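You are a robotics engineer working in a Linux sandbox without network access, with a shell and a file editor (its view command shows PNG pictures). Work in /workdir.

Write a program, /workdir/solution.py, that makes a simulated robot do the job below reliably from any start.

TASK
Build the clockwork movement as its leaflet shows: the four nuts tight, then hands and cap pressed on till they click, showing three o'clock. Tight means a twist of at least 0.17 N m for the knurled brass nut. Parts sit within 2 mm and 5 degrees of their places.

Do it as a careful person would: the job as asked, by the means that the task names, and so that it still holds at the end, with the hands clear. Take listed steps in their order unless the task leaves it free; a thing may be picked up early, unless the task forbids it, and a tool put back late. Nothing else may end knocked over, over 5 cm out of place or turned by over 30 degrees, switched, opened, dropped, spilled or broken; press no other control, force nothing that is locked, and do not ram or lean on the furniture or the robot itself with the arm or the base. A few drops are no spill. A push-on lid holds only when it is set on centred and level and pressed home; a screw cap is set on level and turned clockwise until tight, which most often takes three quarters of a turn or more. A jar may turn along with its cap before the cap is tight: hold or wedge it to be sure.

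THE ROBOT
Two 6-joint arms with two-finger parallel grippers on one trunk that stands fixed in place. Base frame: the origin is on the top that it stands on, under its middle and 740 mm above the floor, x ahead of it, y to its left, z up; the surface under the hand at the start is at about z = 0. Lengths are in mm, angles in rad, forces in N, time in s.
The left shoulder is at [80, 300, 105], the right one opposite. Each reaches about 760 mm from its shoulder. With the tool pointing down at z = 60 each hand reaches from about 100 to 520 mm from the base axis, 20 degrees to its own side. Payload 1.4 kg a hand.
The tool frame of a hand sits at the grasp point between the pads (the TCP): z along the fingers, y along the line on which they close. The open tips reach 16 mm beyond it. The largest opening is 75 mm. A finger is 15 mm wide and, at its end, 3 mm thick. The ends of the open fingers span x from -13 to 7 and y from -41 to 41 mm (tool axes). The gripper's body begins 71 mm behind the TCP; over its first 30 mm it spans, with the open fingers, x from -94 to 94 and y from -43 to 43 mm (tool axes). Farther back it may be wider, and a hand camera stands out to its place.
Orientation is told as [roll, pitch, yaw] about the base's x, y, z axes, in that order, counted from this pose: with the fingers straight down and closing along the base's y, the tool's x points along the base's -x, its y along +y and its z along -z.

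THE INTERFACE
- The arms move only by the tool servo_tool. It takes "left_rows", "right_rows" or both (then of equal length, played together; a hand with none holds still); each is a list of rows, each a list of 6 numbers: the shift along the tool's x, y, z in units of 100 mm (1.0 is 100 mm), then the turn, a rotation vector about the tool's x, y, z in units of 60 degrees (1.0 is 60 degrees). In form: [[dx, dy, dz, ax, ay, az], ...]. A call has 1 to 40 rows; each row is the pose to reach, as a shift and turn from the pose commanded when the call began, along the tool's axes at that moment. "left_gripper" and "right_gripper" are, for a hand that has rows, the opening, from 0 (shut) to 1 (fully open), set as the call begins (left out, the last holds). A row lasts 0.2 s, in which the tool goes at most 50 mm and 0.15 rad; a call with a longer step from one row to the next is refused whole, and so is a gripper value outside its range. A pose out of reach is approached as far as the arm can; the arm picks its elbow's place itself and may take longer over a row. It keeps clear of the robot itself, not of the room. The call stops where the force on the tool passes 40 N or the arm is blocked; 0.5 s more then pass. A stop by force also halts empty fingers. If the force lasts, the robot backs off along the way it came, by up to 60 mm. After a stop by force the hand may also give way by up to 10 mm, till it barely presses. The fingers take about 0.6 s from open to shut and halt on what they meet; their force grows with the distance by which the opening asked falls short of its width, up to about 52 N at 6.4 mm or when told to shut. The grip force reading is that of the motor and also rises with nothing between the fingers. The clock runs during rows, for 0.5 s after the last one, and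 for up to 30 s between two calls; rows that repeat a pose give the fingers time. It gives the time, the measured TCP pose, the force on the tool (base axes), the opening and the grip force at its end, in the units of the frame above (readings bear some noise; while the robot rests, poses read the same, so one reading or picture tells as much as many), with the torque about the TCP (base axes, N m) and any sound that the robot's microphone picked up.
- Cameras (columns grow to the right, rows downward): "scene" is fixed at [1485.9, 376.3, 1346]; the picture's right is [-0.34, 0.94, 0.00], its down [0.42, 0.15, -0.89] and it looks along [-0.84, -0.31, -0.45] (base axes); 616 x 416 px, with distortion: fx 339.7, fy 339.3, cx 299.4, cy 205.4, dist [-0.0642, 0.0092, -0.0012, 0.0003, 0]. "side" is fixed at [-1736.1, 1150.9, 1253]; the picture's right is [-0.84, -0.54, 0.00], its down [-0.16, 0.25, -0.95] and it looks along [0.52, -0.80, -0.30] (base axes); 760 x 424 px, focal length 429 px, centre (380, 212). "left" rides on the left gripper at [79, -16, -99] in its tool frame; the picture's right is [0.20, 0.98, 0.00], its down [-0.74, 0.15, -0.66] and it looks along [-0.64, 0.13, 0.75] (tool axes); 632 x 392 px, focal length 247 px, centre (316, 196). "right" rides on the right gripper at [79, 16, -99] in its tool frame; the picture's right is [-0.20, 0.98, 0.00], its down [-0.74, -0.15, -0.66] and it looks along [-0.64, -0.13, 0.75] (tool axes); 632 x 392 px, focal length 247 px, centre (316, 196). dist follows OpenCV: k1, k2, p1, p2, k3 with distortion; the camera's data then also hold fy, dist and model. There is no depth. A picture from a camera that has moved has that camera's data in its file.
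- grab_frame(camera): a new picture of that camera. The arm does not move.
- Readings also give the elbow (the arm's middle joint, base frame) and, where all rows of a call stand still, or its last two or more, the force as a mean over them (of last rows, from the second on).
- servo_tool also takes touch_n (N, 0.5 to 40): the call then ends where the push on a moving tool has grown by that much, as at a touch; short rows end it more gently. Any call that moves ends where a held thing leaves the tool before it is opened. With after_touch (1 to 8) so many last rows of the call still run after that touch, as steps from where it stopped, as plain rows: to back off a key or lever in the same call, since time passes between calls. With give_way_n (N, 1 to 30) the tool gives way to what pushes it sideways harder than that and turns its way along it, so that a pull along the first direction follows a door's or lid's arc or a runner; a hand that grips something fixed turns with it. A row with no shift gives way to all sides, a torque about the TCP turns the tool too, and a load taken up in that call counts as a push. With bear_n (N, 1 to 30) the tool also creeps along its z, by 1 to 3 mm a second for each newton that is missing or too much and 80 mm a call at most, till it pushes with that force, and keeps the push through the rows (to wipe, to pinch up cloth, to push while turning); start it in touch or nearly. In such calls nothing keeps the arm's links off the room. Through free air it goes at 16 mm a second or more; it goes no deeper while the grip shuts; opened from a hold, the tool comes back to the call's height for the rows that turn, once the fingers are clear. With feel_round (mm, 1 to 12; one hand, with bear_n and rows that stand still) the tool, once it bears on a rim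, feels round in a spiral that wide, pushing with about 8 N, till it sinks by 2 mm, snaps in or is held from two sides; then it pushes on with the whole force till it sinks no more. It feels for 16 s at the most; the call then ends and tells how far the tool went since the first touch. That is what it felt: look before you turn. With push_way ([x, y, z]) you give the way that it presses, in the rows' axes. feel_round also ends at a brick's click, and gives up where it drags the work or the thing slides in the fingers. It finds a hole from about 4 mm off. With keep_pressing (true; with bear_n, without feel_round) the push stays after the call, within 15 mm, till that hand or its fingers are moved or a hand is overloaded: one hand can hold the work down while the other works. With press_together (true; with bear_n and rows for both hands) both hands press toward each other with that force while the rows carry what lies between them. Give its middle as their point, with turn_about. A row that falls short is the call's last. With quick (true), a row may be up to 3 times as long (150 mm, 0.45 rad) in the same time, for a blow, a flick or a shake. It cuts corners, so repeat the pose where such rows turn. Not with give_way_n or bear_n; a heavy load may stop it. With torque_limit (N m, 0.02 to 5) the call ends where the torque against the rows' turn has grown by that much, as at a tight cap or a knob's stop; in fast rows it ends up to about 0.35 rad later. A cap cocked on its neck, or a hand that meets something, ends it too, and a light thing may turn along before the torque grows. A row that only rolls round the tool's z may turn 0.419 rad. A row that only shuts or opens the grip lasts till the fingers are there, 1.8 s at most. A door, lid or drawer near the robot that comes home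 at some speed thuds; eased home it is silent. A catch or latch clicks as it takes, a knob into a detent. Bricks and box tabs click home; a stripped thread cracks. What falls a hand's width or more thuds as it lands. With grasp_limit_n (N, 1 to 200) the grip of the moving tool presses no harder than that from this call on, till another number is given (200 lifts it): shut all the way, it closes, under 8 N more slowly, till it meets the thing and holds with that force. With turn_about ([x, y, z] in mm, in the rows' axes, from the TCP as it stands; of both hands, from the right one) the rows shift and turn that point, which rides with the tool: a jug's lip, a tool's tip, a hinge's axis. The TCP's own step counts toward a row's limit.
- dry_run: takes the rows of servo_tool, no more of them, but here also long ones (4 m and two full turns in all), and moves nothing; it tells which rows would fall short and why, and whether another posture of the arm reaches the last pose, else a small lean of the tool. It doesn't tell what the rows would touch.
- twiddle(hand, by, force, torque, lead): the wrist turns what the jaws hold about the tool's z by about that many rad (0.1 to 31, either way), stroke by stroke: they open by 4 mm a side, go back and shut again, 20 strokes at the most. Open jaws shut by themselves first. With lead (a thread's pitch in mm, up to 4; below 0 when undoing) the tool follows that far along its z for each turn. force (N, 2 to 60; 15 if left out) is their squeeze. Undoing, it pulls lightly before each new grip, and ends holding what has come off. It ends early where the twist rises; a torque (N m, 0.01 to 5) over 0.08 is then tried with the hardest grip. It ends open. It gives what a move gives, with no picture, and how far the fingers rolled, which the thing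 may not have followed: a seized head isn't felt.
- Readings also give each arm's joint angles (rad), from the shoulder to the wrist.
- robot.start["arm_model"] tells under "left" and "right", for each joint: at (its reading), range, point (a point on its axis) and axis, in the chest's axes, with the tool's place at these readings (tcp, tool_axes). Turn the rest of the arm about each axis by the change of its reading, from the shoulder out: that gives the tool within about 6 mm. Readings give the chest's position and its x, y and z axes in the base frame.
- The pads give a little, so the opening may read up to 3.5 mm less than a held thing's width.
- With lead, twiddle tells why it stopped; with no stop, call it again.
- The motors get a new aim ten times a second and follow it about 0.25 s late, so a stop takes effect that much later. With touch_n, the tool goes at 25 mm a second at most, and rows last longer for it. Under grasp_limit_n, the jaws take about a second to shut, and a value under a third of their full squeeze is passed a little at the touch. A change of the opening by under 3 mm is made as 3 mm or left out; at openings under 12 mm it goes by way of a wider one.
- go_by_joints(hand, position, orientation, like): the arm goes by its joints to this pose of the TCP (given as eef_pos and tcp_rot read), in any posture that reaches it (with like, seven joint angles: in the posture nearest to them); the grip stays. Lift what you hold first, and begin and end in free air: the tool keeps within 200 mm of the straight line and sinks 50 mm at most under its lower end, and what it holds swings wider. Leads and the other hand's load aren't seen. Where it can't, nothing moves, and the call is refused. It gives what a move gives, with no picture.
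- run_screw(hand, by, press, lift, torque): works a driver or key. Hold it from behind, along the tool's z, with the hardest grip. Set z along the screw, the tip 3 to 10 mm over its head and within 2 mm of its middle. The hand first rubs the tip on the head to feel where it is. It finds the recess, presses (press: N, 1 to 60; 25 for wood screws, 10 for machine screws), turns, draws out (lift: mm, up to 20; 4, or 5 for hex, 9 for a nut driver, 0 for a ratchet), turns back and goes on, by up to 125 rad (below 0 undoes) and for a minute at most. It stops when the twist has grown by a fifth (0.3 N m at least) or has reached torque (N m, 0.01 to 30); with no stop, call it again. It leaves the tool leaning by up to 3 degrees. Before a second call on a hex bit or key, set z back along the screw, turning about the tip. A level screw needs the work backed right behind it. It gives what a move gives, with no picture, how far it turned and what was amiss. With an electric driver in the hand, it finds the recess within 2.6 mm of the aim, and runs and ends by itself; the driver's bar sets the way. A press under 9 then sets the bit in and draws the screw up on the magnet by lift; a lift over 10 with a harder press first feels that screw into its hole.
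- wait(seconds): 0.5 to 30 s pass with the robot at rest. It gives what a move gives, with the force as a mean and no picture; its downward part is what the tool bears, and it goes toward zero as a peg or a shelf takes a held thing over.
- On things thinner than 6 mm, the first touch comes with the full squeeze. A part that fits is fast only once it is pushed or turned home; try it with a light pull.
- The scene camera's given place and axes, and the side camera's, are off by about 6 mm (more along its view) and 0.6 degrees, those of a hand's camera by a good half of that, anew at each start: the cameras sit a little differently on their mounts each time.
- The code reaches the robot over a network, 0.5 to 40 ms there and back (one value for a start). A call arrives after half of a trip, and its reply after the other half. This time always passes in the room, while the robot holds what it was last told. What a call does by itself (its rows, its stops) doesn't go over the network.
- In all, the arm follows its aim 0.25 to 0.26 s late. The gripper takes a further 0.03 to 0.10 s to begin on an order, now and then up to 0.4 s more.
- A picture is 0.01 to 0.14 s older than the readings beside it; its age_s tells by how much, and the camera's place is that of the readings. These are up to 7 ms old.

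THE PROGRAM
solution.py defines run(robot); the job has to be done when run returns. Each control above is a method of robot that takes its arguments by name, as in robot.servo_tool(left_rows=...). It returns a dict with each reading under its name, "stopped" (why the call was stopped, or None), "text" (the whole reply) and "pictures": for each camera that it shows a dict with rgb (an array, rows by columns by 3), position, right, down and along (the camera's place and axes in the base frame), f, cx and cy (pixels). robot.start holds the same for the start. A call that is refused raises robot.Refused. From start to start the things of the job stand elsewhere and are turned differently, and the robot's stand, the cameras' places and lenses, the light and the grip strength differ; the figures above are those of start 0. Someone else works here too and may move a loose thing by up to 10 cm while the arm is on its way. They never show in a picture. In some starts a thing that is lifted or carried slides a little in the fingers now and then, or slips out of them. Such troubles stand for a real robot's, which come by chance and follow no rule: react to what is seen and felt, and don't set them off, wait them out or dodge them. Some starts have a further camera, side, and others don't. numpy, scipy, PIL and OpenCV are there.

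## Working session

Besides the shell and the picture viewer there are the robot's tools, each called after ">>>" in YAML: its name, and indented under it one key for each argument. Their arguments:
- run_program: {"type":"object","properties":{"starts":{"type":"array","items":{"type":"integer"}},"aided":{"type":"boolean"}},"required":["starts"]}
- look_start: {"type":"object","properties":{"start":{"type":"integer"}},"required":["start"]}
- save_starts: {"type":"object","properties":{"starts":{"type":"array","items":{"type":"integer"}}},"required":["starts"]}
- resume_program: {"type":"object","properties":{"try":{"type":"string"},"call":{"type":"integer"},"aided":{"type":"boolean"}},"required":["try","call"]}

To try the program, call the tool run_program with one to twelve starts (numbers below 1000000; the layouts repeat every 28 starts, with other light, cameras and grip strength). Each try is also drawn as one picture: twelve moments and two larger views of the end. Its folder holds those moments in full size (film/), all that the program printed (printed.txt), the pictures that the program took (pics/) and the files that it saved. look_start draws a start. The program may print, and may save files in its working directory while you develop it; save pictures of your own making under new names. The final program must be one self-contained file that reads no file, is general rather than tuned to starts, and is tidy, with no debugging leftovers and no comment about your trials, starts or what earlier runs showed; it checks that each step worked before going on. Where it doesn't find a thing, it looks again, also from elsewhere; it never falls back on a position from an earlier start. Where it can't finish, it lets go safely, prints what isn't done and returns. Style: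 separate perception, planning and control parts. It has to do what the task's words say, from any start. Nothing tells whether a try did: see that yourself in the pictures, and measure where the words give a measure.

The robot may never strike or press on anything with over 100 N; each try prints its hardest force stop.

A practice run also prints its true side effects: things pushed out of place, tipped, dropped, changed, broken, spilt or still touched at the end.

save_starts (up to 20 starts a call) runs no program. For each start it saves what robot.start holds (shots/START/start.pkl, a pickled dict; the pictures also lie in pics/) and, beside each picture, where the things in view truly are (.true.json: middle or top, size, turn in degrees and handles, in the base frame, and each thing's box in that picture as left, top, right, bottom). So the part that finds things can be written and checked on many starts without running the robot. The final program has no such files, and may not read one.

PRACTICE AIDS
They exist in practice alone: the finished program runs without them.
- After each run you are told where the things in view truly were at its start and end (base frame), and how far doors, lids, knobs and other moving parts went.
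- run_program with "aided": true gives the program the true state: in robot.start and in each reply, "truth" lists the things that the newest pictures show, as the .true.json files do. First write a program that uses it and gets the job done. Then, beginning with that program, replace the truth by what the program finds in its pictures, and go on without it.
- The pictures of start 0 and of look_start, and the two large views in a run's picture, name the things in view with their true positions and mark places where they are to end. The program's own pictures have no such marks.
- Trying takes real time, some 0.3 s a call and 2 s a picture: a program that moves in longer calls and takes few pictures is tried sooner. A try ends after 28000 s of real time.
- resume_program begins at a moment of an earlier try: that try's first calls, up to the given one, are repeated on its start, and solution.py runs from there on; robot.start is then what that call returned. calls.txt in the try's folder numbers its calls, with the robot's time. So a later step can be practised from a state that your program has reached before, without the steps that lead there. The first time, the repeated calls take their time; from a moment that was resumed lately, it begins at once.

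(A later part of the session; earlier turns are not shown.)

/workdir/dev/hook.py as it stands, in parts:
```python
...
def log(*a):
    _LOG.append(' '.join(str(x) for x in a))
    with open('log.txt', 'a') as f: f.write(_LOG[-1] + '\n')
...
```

>>> run_program:
  starts: [215,216,217,218,219,220,221,222,223,224,225,226]
  aided: true

```text
start 215: the program ran to its end; ended at 1582 s after 723 calls; force stops 0; side effects: none; picture: runs/030_start215/film.png
truly, at the start (base frame, mm): clock back plate middle [326.0, 59.0, 59.0], turned -94.0 degrees; great wheel middle [261.0, 266.0, 37.0], turned -91.0 degrees; minute wheel middle [359.0, 312.0, 37.0], turned -91.0 degrees; small wheel middle [358.0, 218.0, 37.0], turned -91.0 degrees; escape wheel middle [445.0, 309.0, 37.0], turned -91.0 degrees; blue steel anchor middle [443.0, 219.0, 37.0], turned -91.0 degrees; clock front plate middle [405.0, -310.0, 21.0], turned -65.0 degrees; clock dial middle [444.0, -129.0, 6.0], turned -78.0 degrees; plate rest middle [405.0, -310.0, 7.0], turned -65.0 degrees; peg board middle [346.0, 265.0, 15.0], turned -91.0 degrees; wick pin middle [461.0, 437.0, 66.0], turned -90.0 degrees; wooden wick bridge middle [310.0, 440.0, 9.0], turned -4.0 degrees; wick pin block middle [460.0, 460.0, 20.0], turned 0.0 degrees; wick pin middle [462.0, 485.0, 66.0], turned -90.0 degrees; candle mould foot middle [315.0, 585.0, 13.0], turned -90.0 degrees; clockwork leaflet middle [624.0, 45.0, 133.0], turned -90.0 degrees
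truly, at the end (base frame, mm): clock back plate middle [326.0, 59.0, 59.0], turned -94.0 degrees; great wheel middle [278.0, 62.0, 50.0], turned -160.0 degrees; minute wheel middle [327.0, 60.0, 50.0], turned -166.0 degrees; small wheel middle [356.0, 84.0, 50.0], turned -4.0 degrees; escape wheel middle [374.0, 56.0, 50.0], turned -94.0 degrees; blue steel anchor middle [398.0, 54.0, 50.0], turned -94.0 degrees; clock front plate middle [327.0, 59.0, 85.0], turned -94.0 degrees; clock dial middle [331.0, 59.0, 88.0], turned -94.0 degrees; knurled brass nut middle [410.0, 106.0, 88.0], turned 53.0 degrees; knurled brass nut middle [403.0, 2.0, 88.0], turned 22.0 degrees; knurled brass nut middle [243.0, 13.0, 89.0], turned 59.0 degrees; short hour hand middle [325.0, 43.0, 97.0], turned -96.0 degrees; long minute hand middle [352.0, 58.0, 106.0], turned -93.0 degrees; domed brass cap middle [378.0, -5.0, 30.0], turned -123.0 degrees; wooden wick bridge middle [310.0, 440.0, 9.0], turned -4.0 degrees; peg board middle [337.0, 269.0, 15.0], turned -92.0 degrees
great wheel: left hand out of reach, approached as far as the arm can
great wheel: the arm cannot get there
nut: the fingers lost hold of it
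nut: the arm cannot get down to it
minute hand: it sticks on its way down
minute hand: it sticks on its way down
The movement is built.

start 216: the program ran to its end; ended at 1125 s after 625 calls; force stops 0; side effects: none; picture: runs/030_start216/film.png
truly, at the start (base frame, mm): clock back plate middle [341.0, 105.0, 59.0], turned -85.0 degrees; great wheel middle [185.0, 318.0, 37.0], turned -81.0 degrees; minute wheel middle [273.0, 379.0, 37.0], turned -81.0 degrees; small wheel middle [288.0, 286.0, 37.0], turned -81.0 degrees; escape wheel middle [359.0, 390.0, 37.0], turned -81.0 degrees; blue steel anchor middle [372.0, 301.0, 37.0], turned -81.0 degrees; clock front plate middle [397.0, -259.0, 21.0], turned -102.0 degrees; clock dial middle [384.0, -82.0, 6.0], turned -74.0 degrees; plate rest middle [397.0, -259.0, 7.0], turned -102.0 degrees; peg board middle [269.0, 331.0, 15.0], turned -81.0 degrees; wick pin middle [411.0, 487.0, 66.0], turned -90.0 degrees; wick pin block middle [410.0, 510.0, 20.0], turned 0.0 degrees; wick pin middle [412.0, 535.0, 66.0], turned -90.0 degrees; wooden wick bridge middle [260.0, 490.0, 9.0], turned -4.0 degrees; clockwork leaflet middle [574.0, 95.0, 133.0], turned -90.0 degrees; candle mould foot middle [265.0, 635.0, 13.0], turned -90.0 degrees
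truly, at the end (base frame, mm): clock back plate middle [341.0, 105.0, 59.0], turned -85.0 degrees; great wheel middle [293.0, 101.0, 50.0], turned 95.0 degrees; minute wheel middle [341.0, 105.0, 50.0], turned -158.0 degrees; small wheel middle [367.0, 135.0, 50.0], turned -86.0 degrees; escape wheel middle [389.0, 110.0, 50.0], turned -83.0 degrees; blue steel anchor middle [412.0, 112.0, 50.0], turned -84.0 degrees; clock front plate middle [342.0, 106.0, 85.0], turned -84.0 degrees; clock dial middle [384.0, -82.0, 6.0], turned -74.0 degrees; knurled brass nut middle [257.0, 149.0, 89.0], turned 42.0 degrees; knurled brass nut middle [119.0, -232.0, 7.0], turned -84.0 degrees; peg board middle [269.0, 331.0, 15.0], turned -81.0 degrees; wick pin middle [411.0, 487.0, 66.0], turned -90.0 degrees; wooden wick bridge middle [260.0, 490.0, 9.0], turned -4.0 degrees; wick pin middle [412.0, 535.0, 66.0], turned -90.0 degrees; wick pin block middle [410.0, 510.0, 20.0], turned 0.0 degrees; plate rest middle [396.0, -259.0, 7.0], turned -101.0 degrees
nut: the arm cannot get down to it
nut, while getting clear: left hand out of reach, approached as far as the arm can
nut: the arm cannot get there
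nut: left hand out of reach, approached as far as the arm can
nut: the arm cannot get there
nut: the arm cannot get down to it
nut, while getting clear: left hand out of reach, approached as far as the arm can
nut: the arm cannot get there
nut, while getting clear: left hand out of reach, approached as far as the arm can
nut: the arm cannot get there
nut: the arm cannot get there
nut: left hand out of reach, approached as far as the arm can
nut, while getting clear: left hand out of reach, approached as far as the arm can
nut: the arm cannot get there
nut: the arm cannot get there
nut: the arm cannot get there
nut: left hand out of reach, approached as far as the arm can
nut, while getting clear: left hand out of reach, approached as far as the arm can
nut: the arm cannot get there
nut: the arm cannot get there
nut: the arm cannot get down to it
nut: the arm cannot get there
nut: the arm cannot get there
nut: the arm cannot get there
nut: the arm cannot get there
nut: the arm cannot get down to it
nut, while getting clear: left hand out of reach, approached as far as the arm can
nut: the arm cannot get there
nut: the arm cannot get there
nut: the arm cannot get there
nut: the arm cannot get there
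nut: the arm cannot get there
nut: the arm cannot get down to it
nut: the arm cannot get there
nut: the arm cannot get there
nut: the arm cannot get there
Giving up: the nut is still not fitted.
Not done: nut not fitted, dial not fitted, hour hand not fitted, minute hand not fitted, cap not fitted.

start 217: the program ran to its end; ended at 391 s after 235 calls; force stops 0; side effects: none; picture: runs/030_start217/film.png
truly, at the start (base frame, mm): clock back plate middle [273.0, 108.0, 59.0], turned -85.0 degrees; great wheel middle [234.0, 324.0, 37.0], turned -96.0 degrees; minute wheel middle [336.0, 360.0, 37.0], turned -96.0 degrees; small wheel middle [326.0, 267.0, 37.0], turned -96.0 degrees; escape wheel middle [421.0, 349.0, 37.0], turned -96.0 degrees; blue steel anchor middle [410.0, 259.0, 37.0], turned -96.0 degrees; clock front plate middle [407.0, -260.0, 21.0], turned -79.0 degrees; clock dial middle [378.0, -88.0, 6.0], turned -82.0 degrees; plate rest middle [407.0, -260.0, 7.0], turned -79.0 degrees; peg board middle [319.0, 315.0, 15.0], turned -96.0 degrees; wick pin middle [411.0, 487.0, 66.0], turned -90.0 degrees; wick pin block middle [410.0, 510.0, 20.0], turned 0.0 degrees; wick pin middle [412.0, 535.0, 66.0], turned -90.0 degrees; wooden wick bridge middle [260.0, 490.0, 9.0], turned -4.0 degrees; clockwork leaflet middle [574.0, 95.0, 133.0], turned -90.0 degrees; candle mould foot middle [265.0, 635.0, 13.0], turned -90.0 degrees
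truly, at the end (base frame, mm): clock back plate middle [273.0, 108.0, 59.0], turned -85.0 degrees; great wheel middle [224.0, 104.0, 50.0], turned 95.0 degrees; minute wheel middle [273.0, 108.0, 50.0], turned -158.0 degrees; small wheel middle [305.0, 217.0, 26.0], turned -105.0 degrees; escape wheel middle [421.0, 349.0, 37.0], turned -96.0 degrees; blue steel anchor middle [410.0, 259.0, 37.0], turned -96.0 degrees; clock front plate middle [407.0, -260.0, 21.0], turned -79.0 degrees; clock dial middle [378.0, -88.0, 6.0], turned -82.0 degrees; wick pin middle [411.0, 487.0, 66.0], turned -90.0 degrees; peg board middle [318.0, 315.0, 15.0], turned -97.0 degrees; wooden wick bridge middle [260.0, 490.0, 9.0], turned -4.0 degrees; wick pin middle [412.0, 535.0, 66.0], turned -90.0 degrees; wick pin block middle [410.0, 510.0, 20.0], turned 0.0 degrees; plate rest middle [407.0, -260.0, 7.0], turned -79.0 degrees; candle mould foot middle [265.0, 635.0, 13.0], turned -90.0 degrees
small wheel: stopped in row 7 (left hand): the held thing left the tool; the commanded pose is now the measured one
Giving up: the small wheel is nowhere to be seen.
Not done: small wheel not fitted, escape wheel not fitted, anchor not fitted, front plate not fitted, nut not fitted, nut not fitted, nut not fitted, nut not fitted, dial not fitted, hour hand not fitted, minute hand not fitted, cap not fitted.

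start 218: the program ran to its end; ended at 1357 s after 616 calls; force stops 0; side effects: none; picture: runs/030_start218/film.png
truly, at the start (base frame, mm): clock back plate middle [302.0, 105.0, 59.0], turned -81.0 degrees; great wheel middle [236.0, 336.0, 37.0], turned -86.0 degrees; minute wheel middle [329.0, 389.0, 37.0], turned -86.0 degrees; small wheel middle [335.0, 295.0, 37.0], turned -86.0 degrees; escape wheel middle [415.0, 393.0, 37.0], turned -86.0 degrees; blue steel anchor middle [420.0, 303.0, 37.0], turned -86.0 degrees; clock front plate middle [383.0, -257.0, 21.0], turned -89.0 degrees; clock dial middle [389.0, -97.0, 6.0], turned -83.0 degrees; plate rest middle [383.0, -257.0, 7.0], turned -89.0 degrees; peg board middle [320.0, 341.0, 15.0], turned -86.0 degrees; wick pin middle [411.0, 487.0, 66.0], turned -90.0 degrees; wick pin block middle [410.0, 510.0, 20.0], turned 0.0 degrees; wick pin middle [412.0, 535.0, 66.0], turned -90.0 degrees; wooden wick bridge middle [260.0, 490.0, 9.0], turned -4.0 degrees; clockwork leaflet middle [574.0, 95.0, 133.0], turned -90.0 degrees; candle mould foot middle [265.0, 635.0, 13.0], turned -90.0 degrees
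truly, at the end (base frame, mm): clock back plate middle [303.0, 105.0, 59.0], turned -81.0 degrees; great wheel middle [255.0, 98.0, 50.0], turned -141.0 degrees; minute wheel middle [303.0, 105.0, 50.0], turned -152.0 degrees; small wheel middle [326.0, 136.0, 50.0], turned -80.0 degrees; escape wheel middle [350.0, 113.0, 50.0], turned -81.0 degrees; blue steel anchor middle [373.0, 117.0, 50.0], turned -81.0 degrees; clock front plate middle [303.0, 105.0, 85.0], turned -81.0 degrees; clock dial middle [308.0, 106.0, 87.0], turned -81.0 degrees; knurled brass nut middle [373.0, 170.0, 88.0], turned -33.0 degrees; knurled brass nut middle [390.0, 67.0, 88.0], turned -166.0 degrees; short hour hand middle [306.0, 89.0, 97.0], turned -80.0 degrees; long minute hand middle [330.0, 100.0, 77.0], turned 79.0 degrees; peg board middle [320.0, 341.0, 15.0], turned -86.0 degrees; wooden wick bridge middle [260.0, 490.0, 9.0], turned -4.0 degrees; plate rest middle [382.0, -257.0, 7.0], turned -91.0 degrees; wick pin block middle [410.0, 510.0, 20.0], turned 0.0 degrees
anchor: something is in the fingers' way
minute hand: it sticks on its way down
minute hand: the fingers did not close on it
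minute hand: the fingers did not close on it
minute hand: the fingers did not close on it
minute hand: the fingers did not close on it
minute hand: the fingers did not close on it
minute hand: the fingers did not close on it
Giving up: the minute hand is still turned.
Not done: minute hand turned, cap not fitted.

start 219: the program ran to its end; ended at 1327 s after 587 calls; force stops 0; side effects: none; picture: runs/030_start219/film.png
truly, at the start (base frame, mm): clock back plate middle [384.0, 70.0, 59.0], turned -89.0 degrees; great wheel middle [201.0, 271.0, 37.0], turned -91.0 degrees; minute wheel middle [299.0, 316.0, 37.0], turned -91.0 degrees; small wheel middle [297.0, 222.0, 37.0], turned -91.0 degrees; escape wheel middle [385.0, 312.0, 37.0], turned -91.0 degrees; blue steel anchor middle [382.0, 222.0, 37.0], turned -91.0 degrees; clock front plate middle [432.0, -300.0, 21.0], turned -86.0 degrees; clock dial middle [444.0, -130.0, 6.0], turned -81.0 degrees; plate rest middle [432.0, -300.0, 7.0], turned -86.0 degrees; wick pin middle [461.0, 437.0, 66.0], turned -90.0 degrees; peg board middle [286.0, 269.0, 15.0], turned -91.0 degrees; wooden wick bridge middle [310.0, 440.0, 9.0], turned -4.0 degrees; wick pin block middle [460.0, 460.0, 20.0], turned 0.0 degrees; wick pin middle [462.0, 485.0, 66.0], turned -90.0 degrees; candle mould foot middle [315.0, 585.0, 13.0], turned -90.0 degrees; clockwork leaflet middle [624.0, 45.0, 133.0], turned -90.0 degrees
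truly, at the end (base frame, mm): clock back plate middle [384.0, 70.0, 59.0], turned -89.0 degrees; great wheel middle [336.0, 69.0, 50.0], turned 146.0 degrees; minute wheel middle [385.0, 70.0, 50.0], turned -162.0 degrees; small wheel middle [412.0, 98.0, 50.0], turned -86.0 degrees; escape wheel middle [432.0, 71.0, 50.0], turned 150.0 degrees; blue steel anchor middle [455.0, 72.0, 50.0], turned -89.0 degrees; clock front plate middle [385.0, 70.0, 85.0], turned -89.0 degrees; clock dial middle [389.0, 70.0, 88.0], turned -89.0 degrees; knurled brass nut middle [463.0, 124.0, 89.0], turned -23.0 degrees; knurled brass nut middle [465.0, 20.0, 88.0], turned -75.0 degrees; knurled brass nut middle [305.0, 17.0, 88.0], turned -89.0 degrees; short hour hand middle [384.0, 54.0, 97.0], turned -89.0 degrees; long minute hand middle [410.0, 71.0, 106.0], turned -87.0 degrees; domed brass cap middle [384.0, 70.0, 117.0], turned -69.0 degrees; wooden wick bridge middle [310.0, 440.0, 9.0], turned -4.0 degrees; peg board middle [286.0, 269.0, 15.0], turned -91.0 degrees
escape wheel: stopped in row 9 (left hand): the held thing left the tool; the commanded pose is now the measured one
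escape wheel: stopped in row 5 (left hand): the held thing left the tool; the commanded pose is now the measured one
The movement is built.

start 220: the program ran to its end; ended at 3567 s after 1876 calls; force stops 0; side effects: none; picture: runs/030_start220/film.png
truly, at the start (base frame, mm): clock back plate middle [382.0, 61.0, 59.0], turned -88.0 degrees; great wheel middle [222.0, 250.0, 37.0], turned -91.0 degrees; minute wheel middle [320.0, 296.0, 37.0], turned -91.0 degrees; small wheel middle [318.0, 202.0, 37.0], turned -91.0 degrees; escape wheel middle [406.0, 292.0, 37.0], turned -91.0 degrees; blue steel anchor middle [404.0, 202.0, 37.0], turned -91.0 degrees; clock front plate middle [462.0, -302.0, 21.0], turned -106.0 degrees; clock dial middle [425.0, -128.0, 6.0], turned -89.0 degrees; plate rest middle [462.0, -302.0, 7.0], turned -106.0 degrees; peg board middle [307.0, 249.0, 15.0], turned -91.0 degrees; wick pin middle [461.0, 437.0, 66.0], turned -90.0 degrees; wooden wick bridge middle [310.0, 440.0, 9.0], turned -4.0 degrees; wick pin block middle [460.0, 460.0, 20.0], turned 0.0 degrees; wick pin middle [462.0, 485.0, 66.0], turned -90.0 degrees; candle mould foot middle [315.0, 585.0, 13.0], turned -90.0 degrees; clockwork leaflet middle [624.0, 45.0, 133.0], turned -90.0 degrees
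truly, at the end (base frame, mm): clock back plate middle [382.0, 62.0, 59.0], turned -88.0 degrees; great wheel middle [334.0, 61.0, 50.0], turned -149.0 degrees; small wheel middle [409.0, 90.0, 50.0], turned -75.0 degrees; clock front plate middle [382.0, 61.0, 85.0], turned -88.0 degrees; clock dial middle [387.0, 62.0, 88.0], turned -88.0 degrees; knurled brass nut middle [464.0, 12.0, 88.0], turned -52.0 degrees; long minute hand middle [314.0, -116.0, 4.0], turned -115.0 degrees; domed brass cap middle [210.0, -81.0, 6.0], turned -82.0 degrees; wick pin middle [461.0, 437.0, 66.0], turned -90.0 degrees; wooden wick bridge middle [310.0, 440.0, 9.0], turned -4.0 degrees; wick pin middle [462.0, 485.0, 66.0], turned -90.0 degrees; peg board middle [307.0, 250.0, 15.0], turned -91.0 degrees; candle mould foot middle [315.0, 585.0, 13.0], turned -90.0 degrees; wick pin block middle [460.0, 460.0, 20.0], turned 0.0 degrees; plate rest middle [461.0, -302.0, 7.0], turned -104.0 degrees
nut: the arm cannot get down to it
nut: the arm cannot get down to it
nut: the arm cannot get down to it
minute hand: it sticks on its way down
minute hand: it sticks on its way down
minute hand: it does not go on its pin
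minute hand: it does not go on its pin
minute hand: it does not go on its pin
minute hand: it does not go on its pin
minute hand: it does not go on its pin
minute hand: it does not go on its pin
minute hand: it does not go on its pin
minute hand: it does not go on its pin
minute hand: it does not go on its pin
minute hand: it does not go on its pin
minute hand: it does not go on its pin
minute hand: it does not go on its pin
minute hand: it does not go on its pin
minute hand: it does not go on its pin
minute hand: it does not go on its pin
minute hand: it does not go on its pin
minute hand: it does not go on its pin
minute hand: it does not go on its pin
minute hand: it does not go on its pin
minute hand: it does not go on its pin
minute hand: it does not go on its pin
minute hand: it does not go on its pin
minute hand: it does not go on its pin
minute hand: it does not go on its pin
minute hand: it does not go on its pin
minute hand: it does not go on its pin
minute hand: it does not go on its pin
Giving up: the minute hand is still not fitted.
Not done: minute hand not fitted, cap not fitted.

start 221: the program ran to its end; ended at 1510 s after 675 calls; force stops 0; side effects: none; picture: runs/030_start221/film.png
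truly, at the start (base frame, mm): clock back plate middle [285.0, 101.0, 59.0], turned -94.0 degrees; great wheel middle [208.0, 325.0, 37.0], turned -87.0 degrees; minute wheel middle [302.0, 377.0, 37.0], turned -87.0 degrees; small wheel middle [307.0, 283.0, 37.0], turned -87.0 degrees; escape wheel middle [388.0, 379.0, 37.0], turned -87.0 degrees; blue steel anchor middle [392.0, 289.0, 37.0], turned -87.0 degrees; clock front plate middle [450.0, -256.0, 21.0], turned -81.0 degrees; clock dial middle [394.0, -79.0, 6.0], turned -78.0 degrees; plate rest middle [450.0, -256.0, 7.0], turned -81.0 degrees; peg board middle [292.0, 329.0, 15.0], turned -87.0 degrees; wick pin middle [411.0, 487.0, 66.0], turned -90.0 degrees; wick pin block middle [410.0, 510.0, 20.0], turned 0.0 degrees; wick pin middle [412.0, 535.0, 66.0], turned -90.0 degrees; wooden wick bridge middle [260.0, 490.0, 9.0], turned -4.0 degrees; clockwork leaflet middle [574.0, 95.0, 133.0], turned -90.0 degrees; candle mould foot middle [265.0, 635.0, 13.0], turned -90.0 degrees
truly, at the end (base frame, mm): clock back plate middle [287.0, 100.0, 59.0], turned -94.0 degrees; great wheel middle [239.0, 103.0, 50.0], turned 86.0 degrees; minute wheel middle [287.0, 101.0, 50.0], turned -166.0 degrees; small wheel middle [317.0, 126.0, 50.0], turned -94.0 degrees; escape wheel middle [335.0, 97.0, 50.0], turned -93.0 degrees; blue steel anchor middle [358.0, 95.0, 50.0], turned -93.0 degrees; clock front plate middle [288.0, 100.0, 85.0], turned -94.0 degrees; clock dial middle [292.0, 100.0, 88.0], turned -94.0 degrees; knurled brass nut middle [370.0, 147.0, 88.0], turned -32.0 degrees; knurled brass nut middle [204.0, 54.0, 88.0], turned -123.0 degrees; short hour hand middle [286.0, 84.0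, 97.0], turned -94.0 degrees; long minute hand middle [313.0, 98.0, 106.0], turned -94.0 degrees; domed brass cap middle [287.0, 100.0, 117.0], turned -45.0 degrees; peg board middle [292.0, 329.0, 15.0], turned -87.0 degrees; wick pin middle [411.0, 487.0, 66.0], turned -90.0 degrees; wooden wick bridge middle [260.0, 490.0, 9.0], turned -4.0 degrees
nut: it is not where it was
minute hand: it sticks on its way down
minute hand: it sticks on its way down
minute hand: it does not go on its pin
The movement is built.

start 222: the program ran to its end; ended at 352 s after 220 calls; force stops 0; side effects: movement front is still touched; picture: runs/030_start222/film.png
truly, at the start (base frame, mm): clock back plate middle [288.0, 113.0, 59.0], turned -90.0 degrees; great wheel middle [239.0, 310.0, 37.0], turned -87.0 degrees; minute wheel middle [333.0, 362.0, 37.0], turned -87.0 degrees; small wheel middle [338.0, 268.0, 37.0], turned -87.0 degrees; escape wheel middle [419.0, 364.0, 37.0], turned -87.0 degrees; blue steel anchor middle [423.0, 275.0, 37.0], turned -87.0 degrees; clock front plate middle [416.0, -258.0, 21.0], turned -68.0 degrees; clock dial middle [391.0, -86.0, 6.0], turned -86.0 degrees; plate rest middle [416.0, -258.0, 7.0], turned -68.0 degrees; peg board middle [324.0, 314.0, 15.0], turned -87.0 degrees; wick pin middle [411.0, 487.0, 66.0], turned -90.0 degrees; wick pin block middle [410.0, 510.0, 20.0], turned 0.0 degrees; wick pin middle [412.0, 535.0, 66.0], turned -90.0 degrees; wooden wick bridge middle [260.0, 490.0, 9.0], turned -4.0 degrees; clockwork leaflet middle [574.0, 95.0, 133.0], turned -90.0 degrees; candle mould foot middle [265.0, 635.0, 13.0], turned -90.0 degrees
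truly, at the end (base frame, mm): clock back plate middle [283.0, 83.0, 59.0], turned -97.0 degrees; great wheel middle [235.0, 90.0, 50.0], turned -158.0 degrees; minute wheel middle [283.0, 83.0, 50.0], turned -170.0 degrees; small wheel middle [315.0, 107.0, 50.0], turned -98.0 degrees; escape wheel middle [331.0, 77.0, 50.0], turned -97.0 degrees; blue steel anchor middle [354.0, 74.0, 50.0], turned -97.0 degrees; clock front plate middle [228.0, 52.0, 60.0], turned -83.0 degrees; clock dial middle [391.0, -86.0, 6.0], turned -86.0 degrees; long minute hand middle [236.0, -27.0, 4.0], turned -124.0 degrees; wooden wick bridge middle [260.0, 490.0, 9.0], turned -4.0 degrees; wick pin middle [411.0, 487.0, 66.0], turned -90.0 degrees; peg board middle [323.0, 315.0, 15.0], turned -87.0 degrees; wick pin middle [412.0, 535.0, 66.0], turned -90.0 degrees; wick pin block middle [410.0, 510.0, 20.0], turned 0.0 degrees; clockwork leaflet middle [574.0, 95.0, 133.0], turned -90.0 degrees; plate rest middle [416.0, -258.0, 7.0], turned -68.0 degrees
front plate: stopped in row 9 (right hand): the arm was blocked; the commanded pose is now the measured one
front plate: the arm cannot get there
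front plate: the arm cannot get there
front plate: the arm cannot get there
front plate: the arm cannot get there
front plate: the arm cannot get there
front plate: the arm cannot get there
front plate: the arm cannot get there
front plate: the arm cannot get there
front plate: the arm cannot get there
front plate: the arm cannot get there
front plate: the arm cannot get there
front plate: the arm cannot get there
front plate: the arm cannot get there
front plate: the arm cannot get there
front plate: the arm cannot get there
front plate: the arm cannot get there
front plate: the arm cannot get there
front plate: the arm cannot get there
front plate: the arm cannot get there
front plate: the arm cannot get there
front plate: the arm cannot get there
front plate: the arm cannot get there
front plate: the arm cannot get there
front plate: the arm cannot get there
front plate: the arm cannot get there
front plate: the arm cannot get there
front plate: the arm cannot get there
front plate: the arm cannot get there
Giving up: the front plate is still not fitted.
Not done: front plate not fitted, nut not fitted, nut not fitted, nut not fitted, nut not fitted, dial not fitted, hour hand not fitted, minute hand not fitted, cap not fitted.

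start 223: the program ran to its end; ended at 1242 s after 531 calls; force stops 0; side effects: none; picture: runs/030_start223/film.png
truly, at the start (base frame, mm): clock back plate middle [322.0, 95.0, 59.0], turned -91.0 degrees; great wheel middle [197.0, 310.0, 37.0], turned -97.0 degrees; minute wheel middle [299.0, 345.0, 37.0], turned -97.0 degrees; small wheel middle [288.0, 252.0, 37.0], turned -97.0 degrees; escape wheel middle [384.0, 333.0, 37.0], turned -97.0 degrees; blue steel anchor middle [373.0, 243.0, 37.0], turned -97.0 degrees; clock front plate middle [409.0, -266.0, 21.0], turned -77.0 degrees; clock dial middle [383.0, -73.0, 6.0], turned -85.0 degrees; plate rest middle [409.0, -266.0, 7.0], turned -77.0 degrees; peg board middle [282.0, 300.0, 15.0], turned -97.0 degrees; wick pin middle [411.0, 487.0, 66.0], turned -90.0 degrees; wick pin block middle [410.0, 510.0, 20.0], turned 0.0 degrees; wick pin middle [412.0, 535.0, 66.0], turned -90.0 degrees; wooden wick bridge middle [260.0, 490.0, 9.0], turned -4.0 degrees; clockwork leaflet middle [574.0, 95.0, 133.0], turned -90.0 degrees; candle mould foot middle [265.0, 635.0, 13.0], turned -90.0 degrees
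truly, at the end (base frame, mm): clock back plate middle [322.0, 96.0, 59.0], turned -91.0 degrees; great wheel middle [273.0, 97.0, 50.0], turned 149.0 degrees; minute wheel middle [322.0, 96.0, 50.0], turned -160.0 degrees; small wheel middle [350.0, 122.0, 50.0], turned -1.0 degrees; escape wheel middle [370.0, 95.0, 50.0], turned -91.0 degrees; blue steel anchor middle [393.0, 95.0, 50.0], turned -91.0 degrees; clock front plate middle [322.0, 95.0, 85.0], turned -91.0 degrees; clock dial middle [326.0, 96.0, 88.0], turned -91.0 degrees; knurled brass nut middle [403.0, 146.0, 89.0], turned 14.0 degrees; knurled brass nut middle [401.0, 42.0, 88.0], turned -33.0 degrees; knurled brass nut middle [241.0, 45.0, 88.0], turned 13.0 degrees; short hour hand middle [321.0, 79.0, 97.0], turned -91.0 degrees; long minute hand middle [347.0, 96.0, 106.0], turned -90.0 degrees; domed brass cap middle [322.0, 96.0, 117.0], turned -67.0 degrees; peg board middle [281.0, 300.0, 15.0], turned -97.0 degrees; wick pin middle [411.0, 487.0, 66.0], turned -90.0 degrees
The movement is built.

start 224: the program ran to its end; ended at 1247 s after 536 calls; force stops 0; side effects: none; picture: runs/030_start224/film.png
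truly, at the start (base frame, mm): clock back plate middle [326.0, 107.0, 59.0], turned -92.0 degrees; great wheel middle [206.0, 297.0, 37.0], turned -84.0 degrees; minute wheel middle [298.0, 354.0, 37.0], turned -84.0 degrees; small wheel middle [307.0, 261.0, 37.0], turned -84.0 degrees; escape wheel middle [383.0, 361.0, 37.0], turned -84.0 degrees; blue steel anchor middle [392.0, 271.0, 37.0], turned -84.0 degrees; clock front plate middle [394.0, -245.0, 21.0], turned -98.0 degrees; clock dial middle [394.0, -79.0, 6.0], turned -78.0 degrees; plate rest middle [394.0, -245.0, 7.0], turned -98.0 degrees; peg board middle [291.0, 306.0, 15.0], turned -84.0 degrees; wick pin middle [411.0, 487.0, 66.0], turned -90.0 degrees; wick pin block middle [410.0, 510.0, 20.0], turned 0.0 degrees; wick pin middle [412.0, 535.0, 66.0], turned -90.0 degrees; wooden wick bridge middle [260.0, 490.0, 9.0], turned -4.0 degrees; clockwork leaflet middle [574.0, 95.0, 133.0], turned -90.0 degrees; candle mould foot middle [265.0, 635.0, 13.0], turned -90.0 degrees
truly, at the end (base frame, mm): clock back plate middle [326.0, 108.0, 59.0], turned -92.0 degrees; great wheel middle [278.0, 109.0, 50.0], turned 147.0 degrees; minute wheel middle [326.0, 107.0, 50.0], turned -164.0 degrees; small wheel middle [355.0, 134.0, 50.0], turned -3.0 degrees; escape wheel middle [374.0, 106.0, 50.0], turned -93.0 degrees; blue steel anchor middle [397.0, 105.0, 50.0], turned -91.0 degrees; clock front plate middle [327.0, 107.0, 85.0], turned -92.0 degrees; clock dial middle [331.0, 107.0, 88.0], turned -92.0 degrees; knurled brass nut middle [408.0, 157.0, 89.0], turned 11.0 degrees; knurled brass nut middle [404.0, 53.0, 88.0], turned 25.0 degrees; knurled brass nut middle [244.0, 58.0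, 88.0], turned -168.0 degrees; short hour hand middle [325.0, 91.0, 97.0], turned -93.0 degrees; long minute hand middle [352.0, 107.0, 106.0], turned -92.0 degrees; domed brass cap middle [326.0, 108.0, 117.0], turned -15.0 degrees; peg board middle [290.0, 307.0, 15.0], turned -84.0 degrees; wick pin middle [411.0, 487.0, 66.0], turned -90.0 degrees
front plate: the arm cannot get there
front plate: the arm cannot get there
The movement is built.

start 225: the program ran to its end; ended at 1304 s after 569 calls; force stops 0; side effects: none; picture: runs/030_start225/film.png
truly, at the start (base frame, mm): clock back plate middle [269.0, 108.0, 59.0], turned -86.0 degrees; great wheel middle [204.0, 340.0, 37.0], turned -92.0 degrees; minute wheel middle [303.0, 384.0, 37.0], turned -92.0 degrees; small wheel middle [300.0, 290.0, 37.0], turned -92.0 degrees; escape wheel middle [389.0, 379.0, 37.0], turned -92.0 degrees; blue steel anchor middle [385.0, 289.0, 37.0], turned -92.0 degrees; clock front plate middle [367.0, -256.0, 21.0], turned -104.0 degrees; clock dial middle [375.0, -74.0, 6.0], turned -91.0 degrees; knurled brass nut middle [80.0, -29.0, 7.0], turned -70.0 degrees; knurled brass nut middle [168.0, -159.0, 7.0], turned -65.0 degrees; knurled brass nut middle [125.0, -109.0, 7.0], turned -91.0 degrees; knurled brass nut middle [205.0, -298.0, 7.0], turned -126.0 degrees; short hour hand middle [269.0, -117.0, 5.0], turned -67.0 degrees; long minute hand middle [193.0, -14.0, 4.0], turned -114.0 degrees; domed brass cap middle [226.0, -76.0, 6.0], turned -106.0 degrees; plate rest middle [367.0, -256.0, 7.0], turned -104.0 degrees
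truly, at the end (base frame, mm): clock back plate middle [269.0, 108.0, 59.0], turned -85.0 degrees; great wheel middle [220.0, 104.0, 50.0], turned 155.0 degrees; minute wheel middle [269.0, 109.0, 50.0], turned -157.0 degrees; small wheel middle [295.0, 138.0, 50.0], turned -86.0 degrees; escape wheel middle [317.0, 113.0, 50.0], turned -86.0 degrees; blue steel anchor middle [340.0, 114.0, 50.0], turned -85.0 degrees; clock front plate middle [269.0, 109.0, 85.0], turned -85.0 degrees; clock dial middle [273.0, 109.0, 88.0], turned -85.0 degrees; knurled brass nut middle [193.0, 50.0, 88.0], turned -167.0 degrees; knurled brass nut middle [353.0, 63.0, 88.0], turned -27.0 degrees; knurled brass nut middle [344.0, 167.0, 88.0], turned -50.0 degrees; knurled brass nut middle [185.0, 154.0, 89.0], turned 52.0 degrees; short hour hand middle [270.0, 92.0, 97.0], turned -85.0 degrees; long minute hand middle [294.0, 111.0, 106.0], turned -84.0 degrees; domed brass cap middle [269.0, 108.0, 117.0], turned -53.0 degrees; peg board middle [289.0, 337.0, 15.0], turned -92.0 degrees
cap: it is not where it was
The movement is built.

start 226: the program ran to its end; ended at 1340 s after 567 calls; force stops 0; side effects: none; picture: runs/030_start226/film.png
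truly, at the start (base frame, mm): clock back plate middle [292.0, 96.0, 59.0], turned -92.0 degrees; great wheel middle [226.0, 324.0, 37.0], turned -92.0 degrees; minute wheel middle [324.0, 369.0, 37.0], turned -92.0 degrees; small wheel middle [321.0, 275.0, 37.0], turned -92.0 degrees; escape wheel middle [410.0, 364.0, 37.0], turned -92.0 degrees; blue steel anchor middle [407.0, 274.0, 37.0], turned -92.0 degrees; clock front plate middle [434.0, -259.0, 21.0], turned -102.0 degrees; clock dial middle [380.0, -103.0, 6.0], turned -90.0 degrees; plate rest middle [434.0, -259.0, 7.0], turned -102.0 degrees; peg board middle [311.0, 322.0, 15.0], turned -92.0 degrees; wick pin middle [411.0, 487.0, 66.0], turned -90.0 degrees; wick pin block middle [410.0, 510.0, 20.0], turned 0.0 degrees; wick pin middle [412.0, 535.0, 66.0], turned -90.0 degrees; wooden wick bridge middle [260.0, 490.0, 9.0], turned -4.0 degrees; clockwork leaflet middle [574.0, 95.0, 133.0], turned -90.0 degrees; candle mould foot middle [265.0, 635.0, 13.0], turned -90.0 degrees
truly, at the end (base frame, mm): clock back plate middle [292.0, 96.0, 59.0], turned -92.0 degrees; great wheel middle [244.0, 98.0, 50.0], turned -92.0 degrees; minute wheel middle [293.0, 96.0, 50.0], turned -165.0 degrees; small wheel middle [321.0, 123.0, 50.0], turned -92.0 degrees; escape wheel middle [340.0, 95.0, 50.0], turned -92.0 degrees; blue steel anchor middle [364.0, 94.0, 50.0], turned -92.0 degrees; clock front plate middle [293.0, 97.0, 85.0], turned -92.0 degrees; clock dial middle [297.0, 97.0, 87.0], turned -92.0 degrees; knurled brass nut middle [370.0, 41.0, 88.0], turned -87.0 degrees; knurled brass nut middle [374.0, 145.0, 88.0], turned -61.0 degrees; knurled brass nut middle [214.0, 152.0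, 88.0], turned -136.0 degrees; short hour hand middle [292.0, 80.0, 97.0], turned -92.0 degrees; long minute hand middle [318.0, 95.0, 106.0], turned -93.0 degrees; domed brass cap middle [292.0, 96.0, 117.0], turned 84.0 degrees; wick pin middle [411.0, 487.0, 66.0], turned -90.0 degrees; peg board middle [310.0, 323.0, 15.0], turned -91.0 degrees
The movement is built.
```

```bash
cd /workdir/runs; cat > /workdir/dev/sec.sh <<'P'
#!/bin/bash
# sec.sh run from-regex n-lines
awk -v r="$2" '$0~r{p=1} p' /workdir/runs/$1*/log.txt | grep -v CKPT | sed -e 's/|[!]*\(nut\|dia\|anc\|fropla\|[a-z]*whe\) [0-9.]*\/[0-9]*\/[0-9]*//g' -e 's/  */ /g' -e 's/\[ /[/g' | cut -c1-${4:-150} | head -$3
P
chmod +x /workdir/dev/sec.sh; for n in 218 220; do echo == $n; /workdir/dev/sec.sh 030_start$n "^minute hand" 34; done
```

```text
== 218
minute hand left room 3.4 tilt 0.08 score 9.9 [204. -16. 0.]
 travel 480 spare 2.0 [-1.5 0.4 3.1 | -0.3 0.4 0.1]
 look 481 left bacpla 0.71/195/3|minhan 0.89/128/13|houhan 0.56/68/7|cap 0.82/68/6
 settle 483 [0.4 -0.2 -1.2]
 at grip [0.6 -0.1 -0.4 | 0.2 -0.1 0.1]
 width 12.3 [0.8 -0.5 -0.3 | 0.0 -0.2 0.1]
 look 487 left held [1.0 0.1 -0.7 | 0.1 0.6 0.6]|bacpla 0.67/224/7|minhan 0.90/68/0|houhan 0.54/90/3|cap 0.84/68/3
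 true: minutha [225, -18, 19, -89, 1]
 travel 489 spare 0.3 [1.8 1.4 -4.2 | 0.4 -0.0 0.1]
 look 490 left held [1.2 0.3 -0.4 | -0.5 0.7 0.2]|bacpla 0.67/41/0|minhan 0.69/61/2|houhan 0.75/103/1
 true: minutha [328, 110, 132, -80, 0]
 settle 491 [0.1 -0.3 -0.6]
 gate 492 t 1186 [0.4 -0.0 8.7 | 0.2 -0.1 -0.2] F [0.4 -0.6 0.5] w 12.0
 lowered 494 t 1189 [0.7 0.6 0.3 | 0.1 -0.0 -0.1] F [1.1 -1. 3.4] w 12.0
 look 495 left held [7.9 -0.6 -10.4 | -2.8 1.5 -4.0]|bacpla 0.59/30/6|!!minhan 0.47/33/24|houhan 0.74/77/4|NEAR minhan True 0.68
 true: minutha [327, 113, 108, -74, 1]
 seated 495 t 1189 [-6.9 0.3 9.8 | 2.0 0.7 4.2] F [1.1 -1. 3.4] w 12.0
 settle 501 [-6.1 1. 1.4] [-5.8 1.1 0. ] [-5.6 1.2 1.1] [-5.3 1.1 1.2] [-5.3 1.2 0. ] [-4.9 1.2 1.5]
 lowered 503 t 1203 [-4.9 1.2 9.6 | 0.0 1.1 0.1] F [-1.3 0.1 6.8] w 12.0
 look 505 left held [9.6 -0.6 -12.5 | -4.3 2.9 -4.6]|bacpla 0.73/39/9|minhan 0.63/36/2|houhan 0.77/71/6
 true: minutha [327, 111, 107, -77, 2]
 stirred 507 t 1212 [-8.2 1.6 11.1 | -0.3 1.2 -0.6] F [-1.4 0.5 2.3] w 12.0
 lowered 509 t 1215 [-8.3 1.7 11.0 | -0.3 1.1 -0.6] F [-2.6 -1.1 7.3] w 12.0
 look 511 left held [10.0 -0.5 -13.3 | -6.7 3.1 -5.0]|bacpla 0.73/38/10|minhan 0.67/36/2|houhan 0.69/76/4
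 stirred 513 t 1225 [-9.1 2.0 11.7 | 0.1 1.6 -0.8] F [-1.2 -0.5 4.3] w 12.0
 lowered 515 t 1228 [-8.9 1.8 11.4 | -0.4 0.8 -0.6] F [-2.5 0.8 6.4] w 12.0
 look 517 left held [10.1 -0.4 -13.5 | -7.3 3.4 -5.2]|bacpla 0.80/46/11|minhan 0.70/34/1|houhan 0.67/75/3
 true: minutha [327, 111, 106, -77, 5]
 stirred 519 t 1237 [-8.7 1.8 11.6 | 0.3 1.6 -0.7] F [-2.7 -0.4 2.9] w 12.0
 lowered 521 t 1240 [-8.6 1.8 11.3 | 0.1 1.2 -0.6] F [-2.2 -0.8 6.8] w 12.0
MISHAP 521 minute hand it sticks on its way down
 travel 524 spare 2.0 [-7.3 1.6 -16.8 | 1.6 3.2 -0.4]
 look 525 left held [10.4 -0.4 -13.6 | -7.3 3.8 -4.9]|bacpla 0.81/55/9|minhan 0.68/35/1|houhan 0.66/75/3
 settle 530 [22. -5.5 11. ] [3.2 0.6 1.9] [1.6 0.7 2.5] [0.4 1.1 1.3] [0.1 -0.3 -0.7]
== 220
minute hand left room 3.3 tilt 0.16 score 8.8 [272. -87. 0.]
 travel 536 spare 1.6 [1.7 -0.1 2.5 | -0.1 -0.0 0.2]
 look 537 left bacpla 0.56/245/6|minhan 0.84/128/11|cap 0.87/28/1
 settle 544 [-1.7 -0.7 -0. ] [-1. 2.8 -3.5] [2.4 -0.4 3.7] [0.3 0.1 2.7] [0.2 -1.1 2.2] [-0.7 0.1 -2.1]
 at grip [-0.3 -0.1 1.2 | -0.1 -0.0 0.1]
 width 12.0 [-0.1 0.1 -0.9 | -0.2 -0.1 0.1]
 look 549 left held [-1.2 -0.0 -1.3 | -1.1 0.7 -5.4]|bacpla 0.59/240/7|minhan 0.88/45/2|cap 0.85/42/3
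 true: minutha [300, -101, 21, -110, 1]
 travel 551 spare 2.0 [-0.0 -1.6 0.2 | -0.3 -0.3 -0.3]
 look 552 left held [-0.5 -0.0 -1.7 | -1.0 3.1 -4.8]|bacpla 0.55/67/20|minhan 0.84/44/3|houhan 0.73/102/3
 true: minutha [406, 59, 137, -88, 1]
 settle 555 [0.3 1.5 -3.2] [-0.6 -0.1 -1.4] [0.1 0.1 -0.9]
 gate 556 t 1279 [-0.1 0.4 7.7 | 0.2 0.1 -0.4] F [0.5 -0.9 -0.5] w 12.0
 lowered 557 t 1281 [0.1 0.1 1.9 | -0.2 -0.2 -0.4] F [1.1 -0.5 2.4] w 12.0
 look 558 left held [9.1 -1.8 -16.3 | -2.5 0.5 -6.2]|bacpla 0.59/63/2|!!minhan 0.46/32/17|houhan 0.67/72/12|NEAR minhan True 0.55
 true: minutha [408, 63, 109, -88, 3]
 seated 558 t 1281 [-12.5 2.2 14.2 | 0.4 -3.0 1.2] F [1.1 -0.5 2.4] w 12.0
 settle 564 [-10.6 3.2 3.8] [-10.1 3.4 0.5] [-9.7 3.4 1. ] [-9.6 3.2 -0. ] [-9.4 3.1 0.1] [-9.2 3.3 -0.2]
 lowered 566 t 1295 [-9.2 3.1 13.9 | 0.3 1.1 -0.4] F [-6. 1. 5.4] w 12.0
 look 568 left held [9.5 -1.6 -15.9 | -3.9 3.8 -4.8]|bacpla 0.58/41/12|minhan 0.60/35/0|houhan 0.65/69/5
 stirred 570 t 1305 [-11.5 3.5 13.4 | -0.3 1.4 -1.0] F [-5.2 1.6 1.8] w 11.8
 ! call 571 stopped in row 4 (left hand): the force on the tool changed by as much as was asked; the commanded pose now lies on the row's line, as far
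 lowered 572 t 1307 [-13.0 2.9 13.8 | -0.6 1.4 -1.2] F [0.1 -0.4 1.7] w 11.8
 look 574 left held [9.4 -1.5 -15.5 | -4.4 4.6 -5.5]|bacpla 0.59/51/3|minhan 0.59/34/6|houhan 0.70/79/3
 true: minutha [408, 64, 110, -85, 3]
 stirred 576 t 1317 [-12.1 3.6 13.6 | 0.2 1.8 -0.9] F [-0.4 -0.6 -0.5] w 11.8
 lowered 578 t 1320 [-11.8 4.0 13.1 | -0.2 1.2 -0.9] F [-2.1 0.1 0.5] w 11.8
 look 580 left held [9.2 -1.5 -15.4 | -4.6 5.0 -5.8]|bacpla 0.59/76/16|minhan 0.48/33/2|houhan 0.68/78/4
 stirred 582 t 1330 [-11.8 3.5 13.0 | -0.3 1.9 -0.8] F [-2.9 2.3 -2.5] w 11.8
 lowered 584 t 1333 [-12.0 3.4 12.6 | -0.7 1.2 -0.7] F [0. 0.7 1.5] w 11.8
MISHAP 584 minute hand it sticks on its way down
 travel 587 spare 2.0 [-2.2 0.1 5.3 | -0.3 0.0 -0.1]
 look 588 left held [7.7 -1.3 -13.1 | -3.6 6.9 -6.7]|bacpla 0.63/65/3|minhan 0.70/34/11|houhan 0.67/104/2
 true: minutha [418, 60, 131, -86, 4]
```

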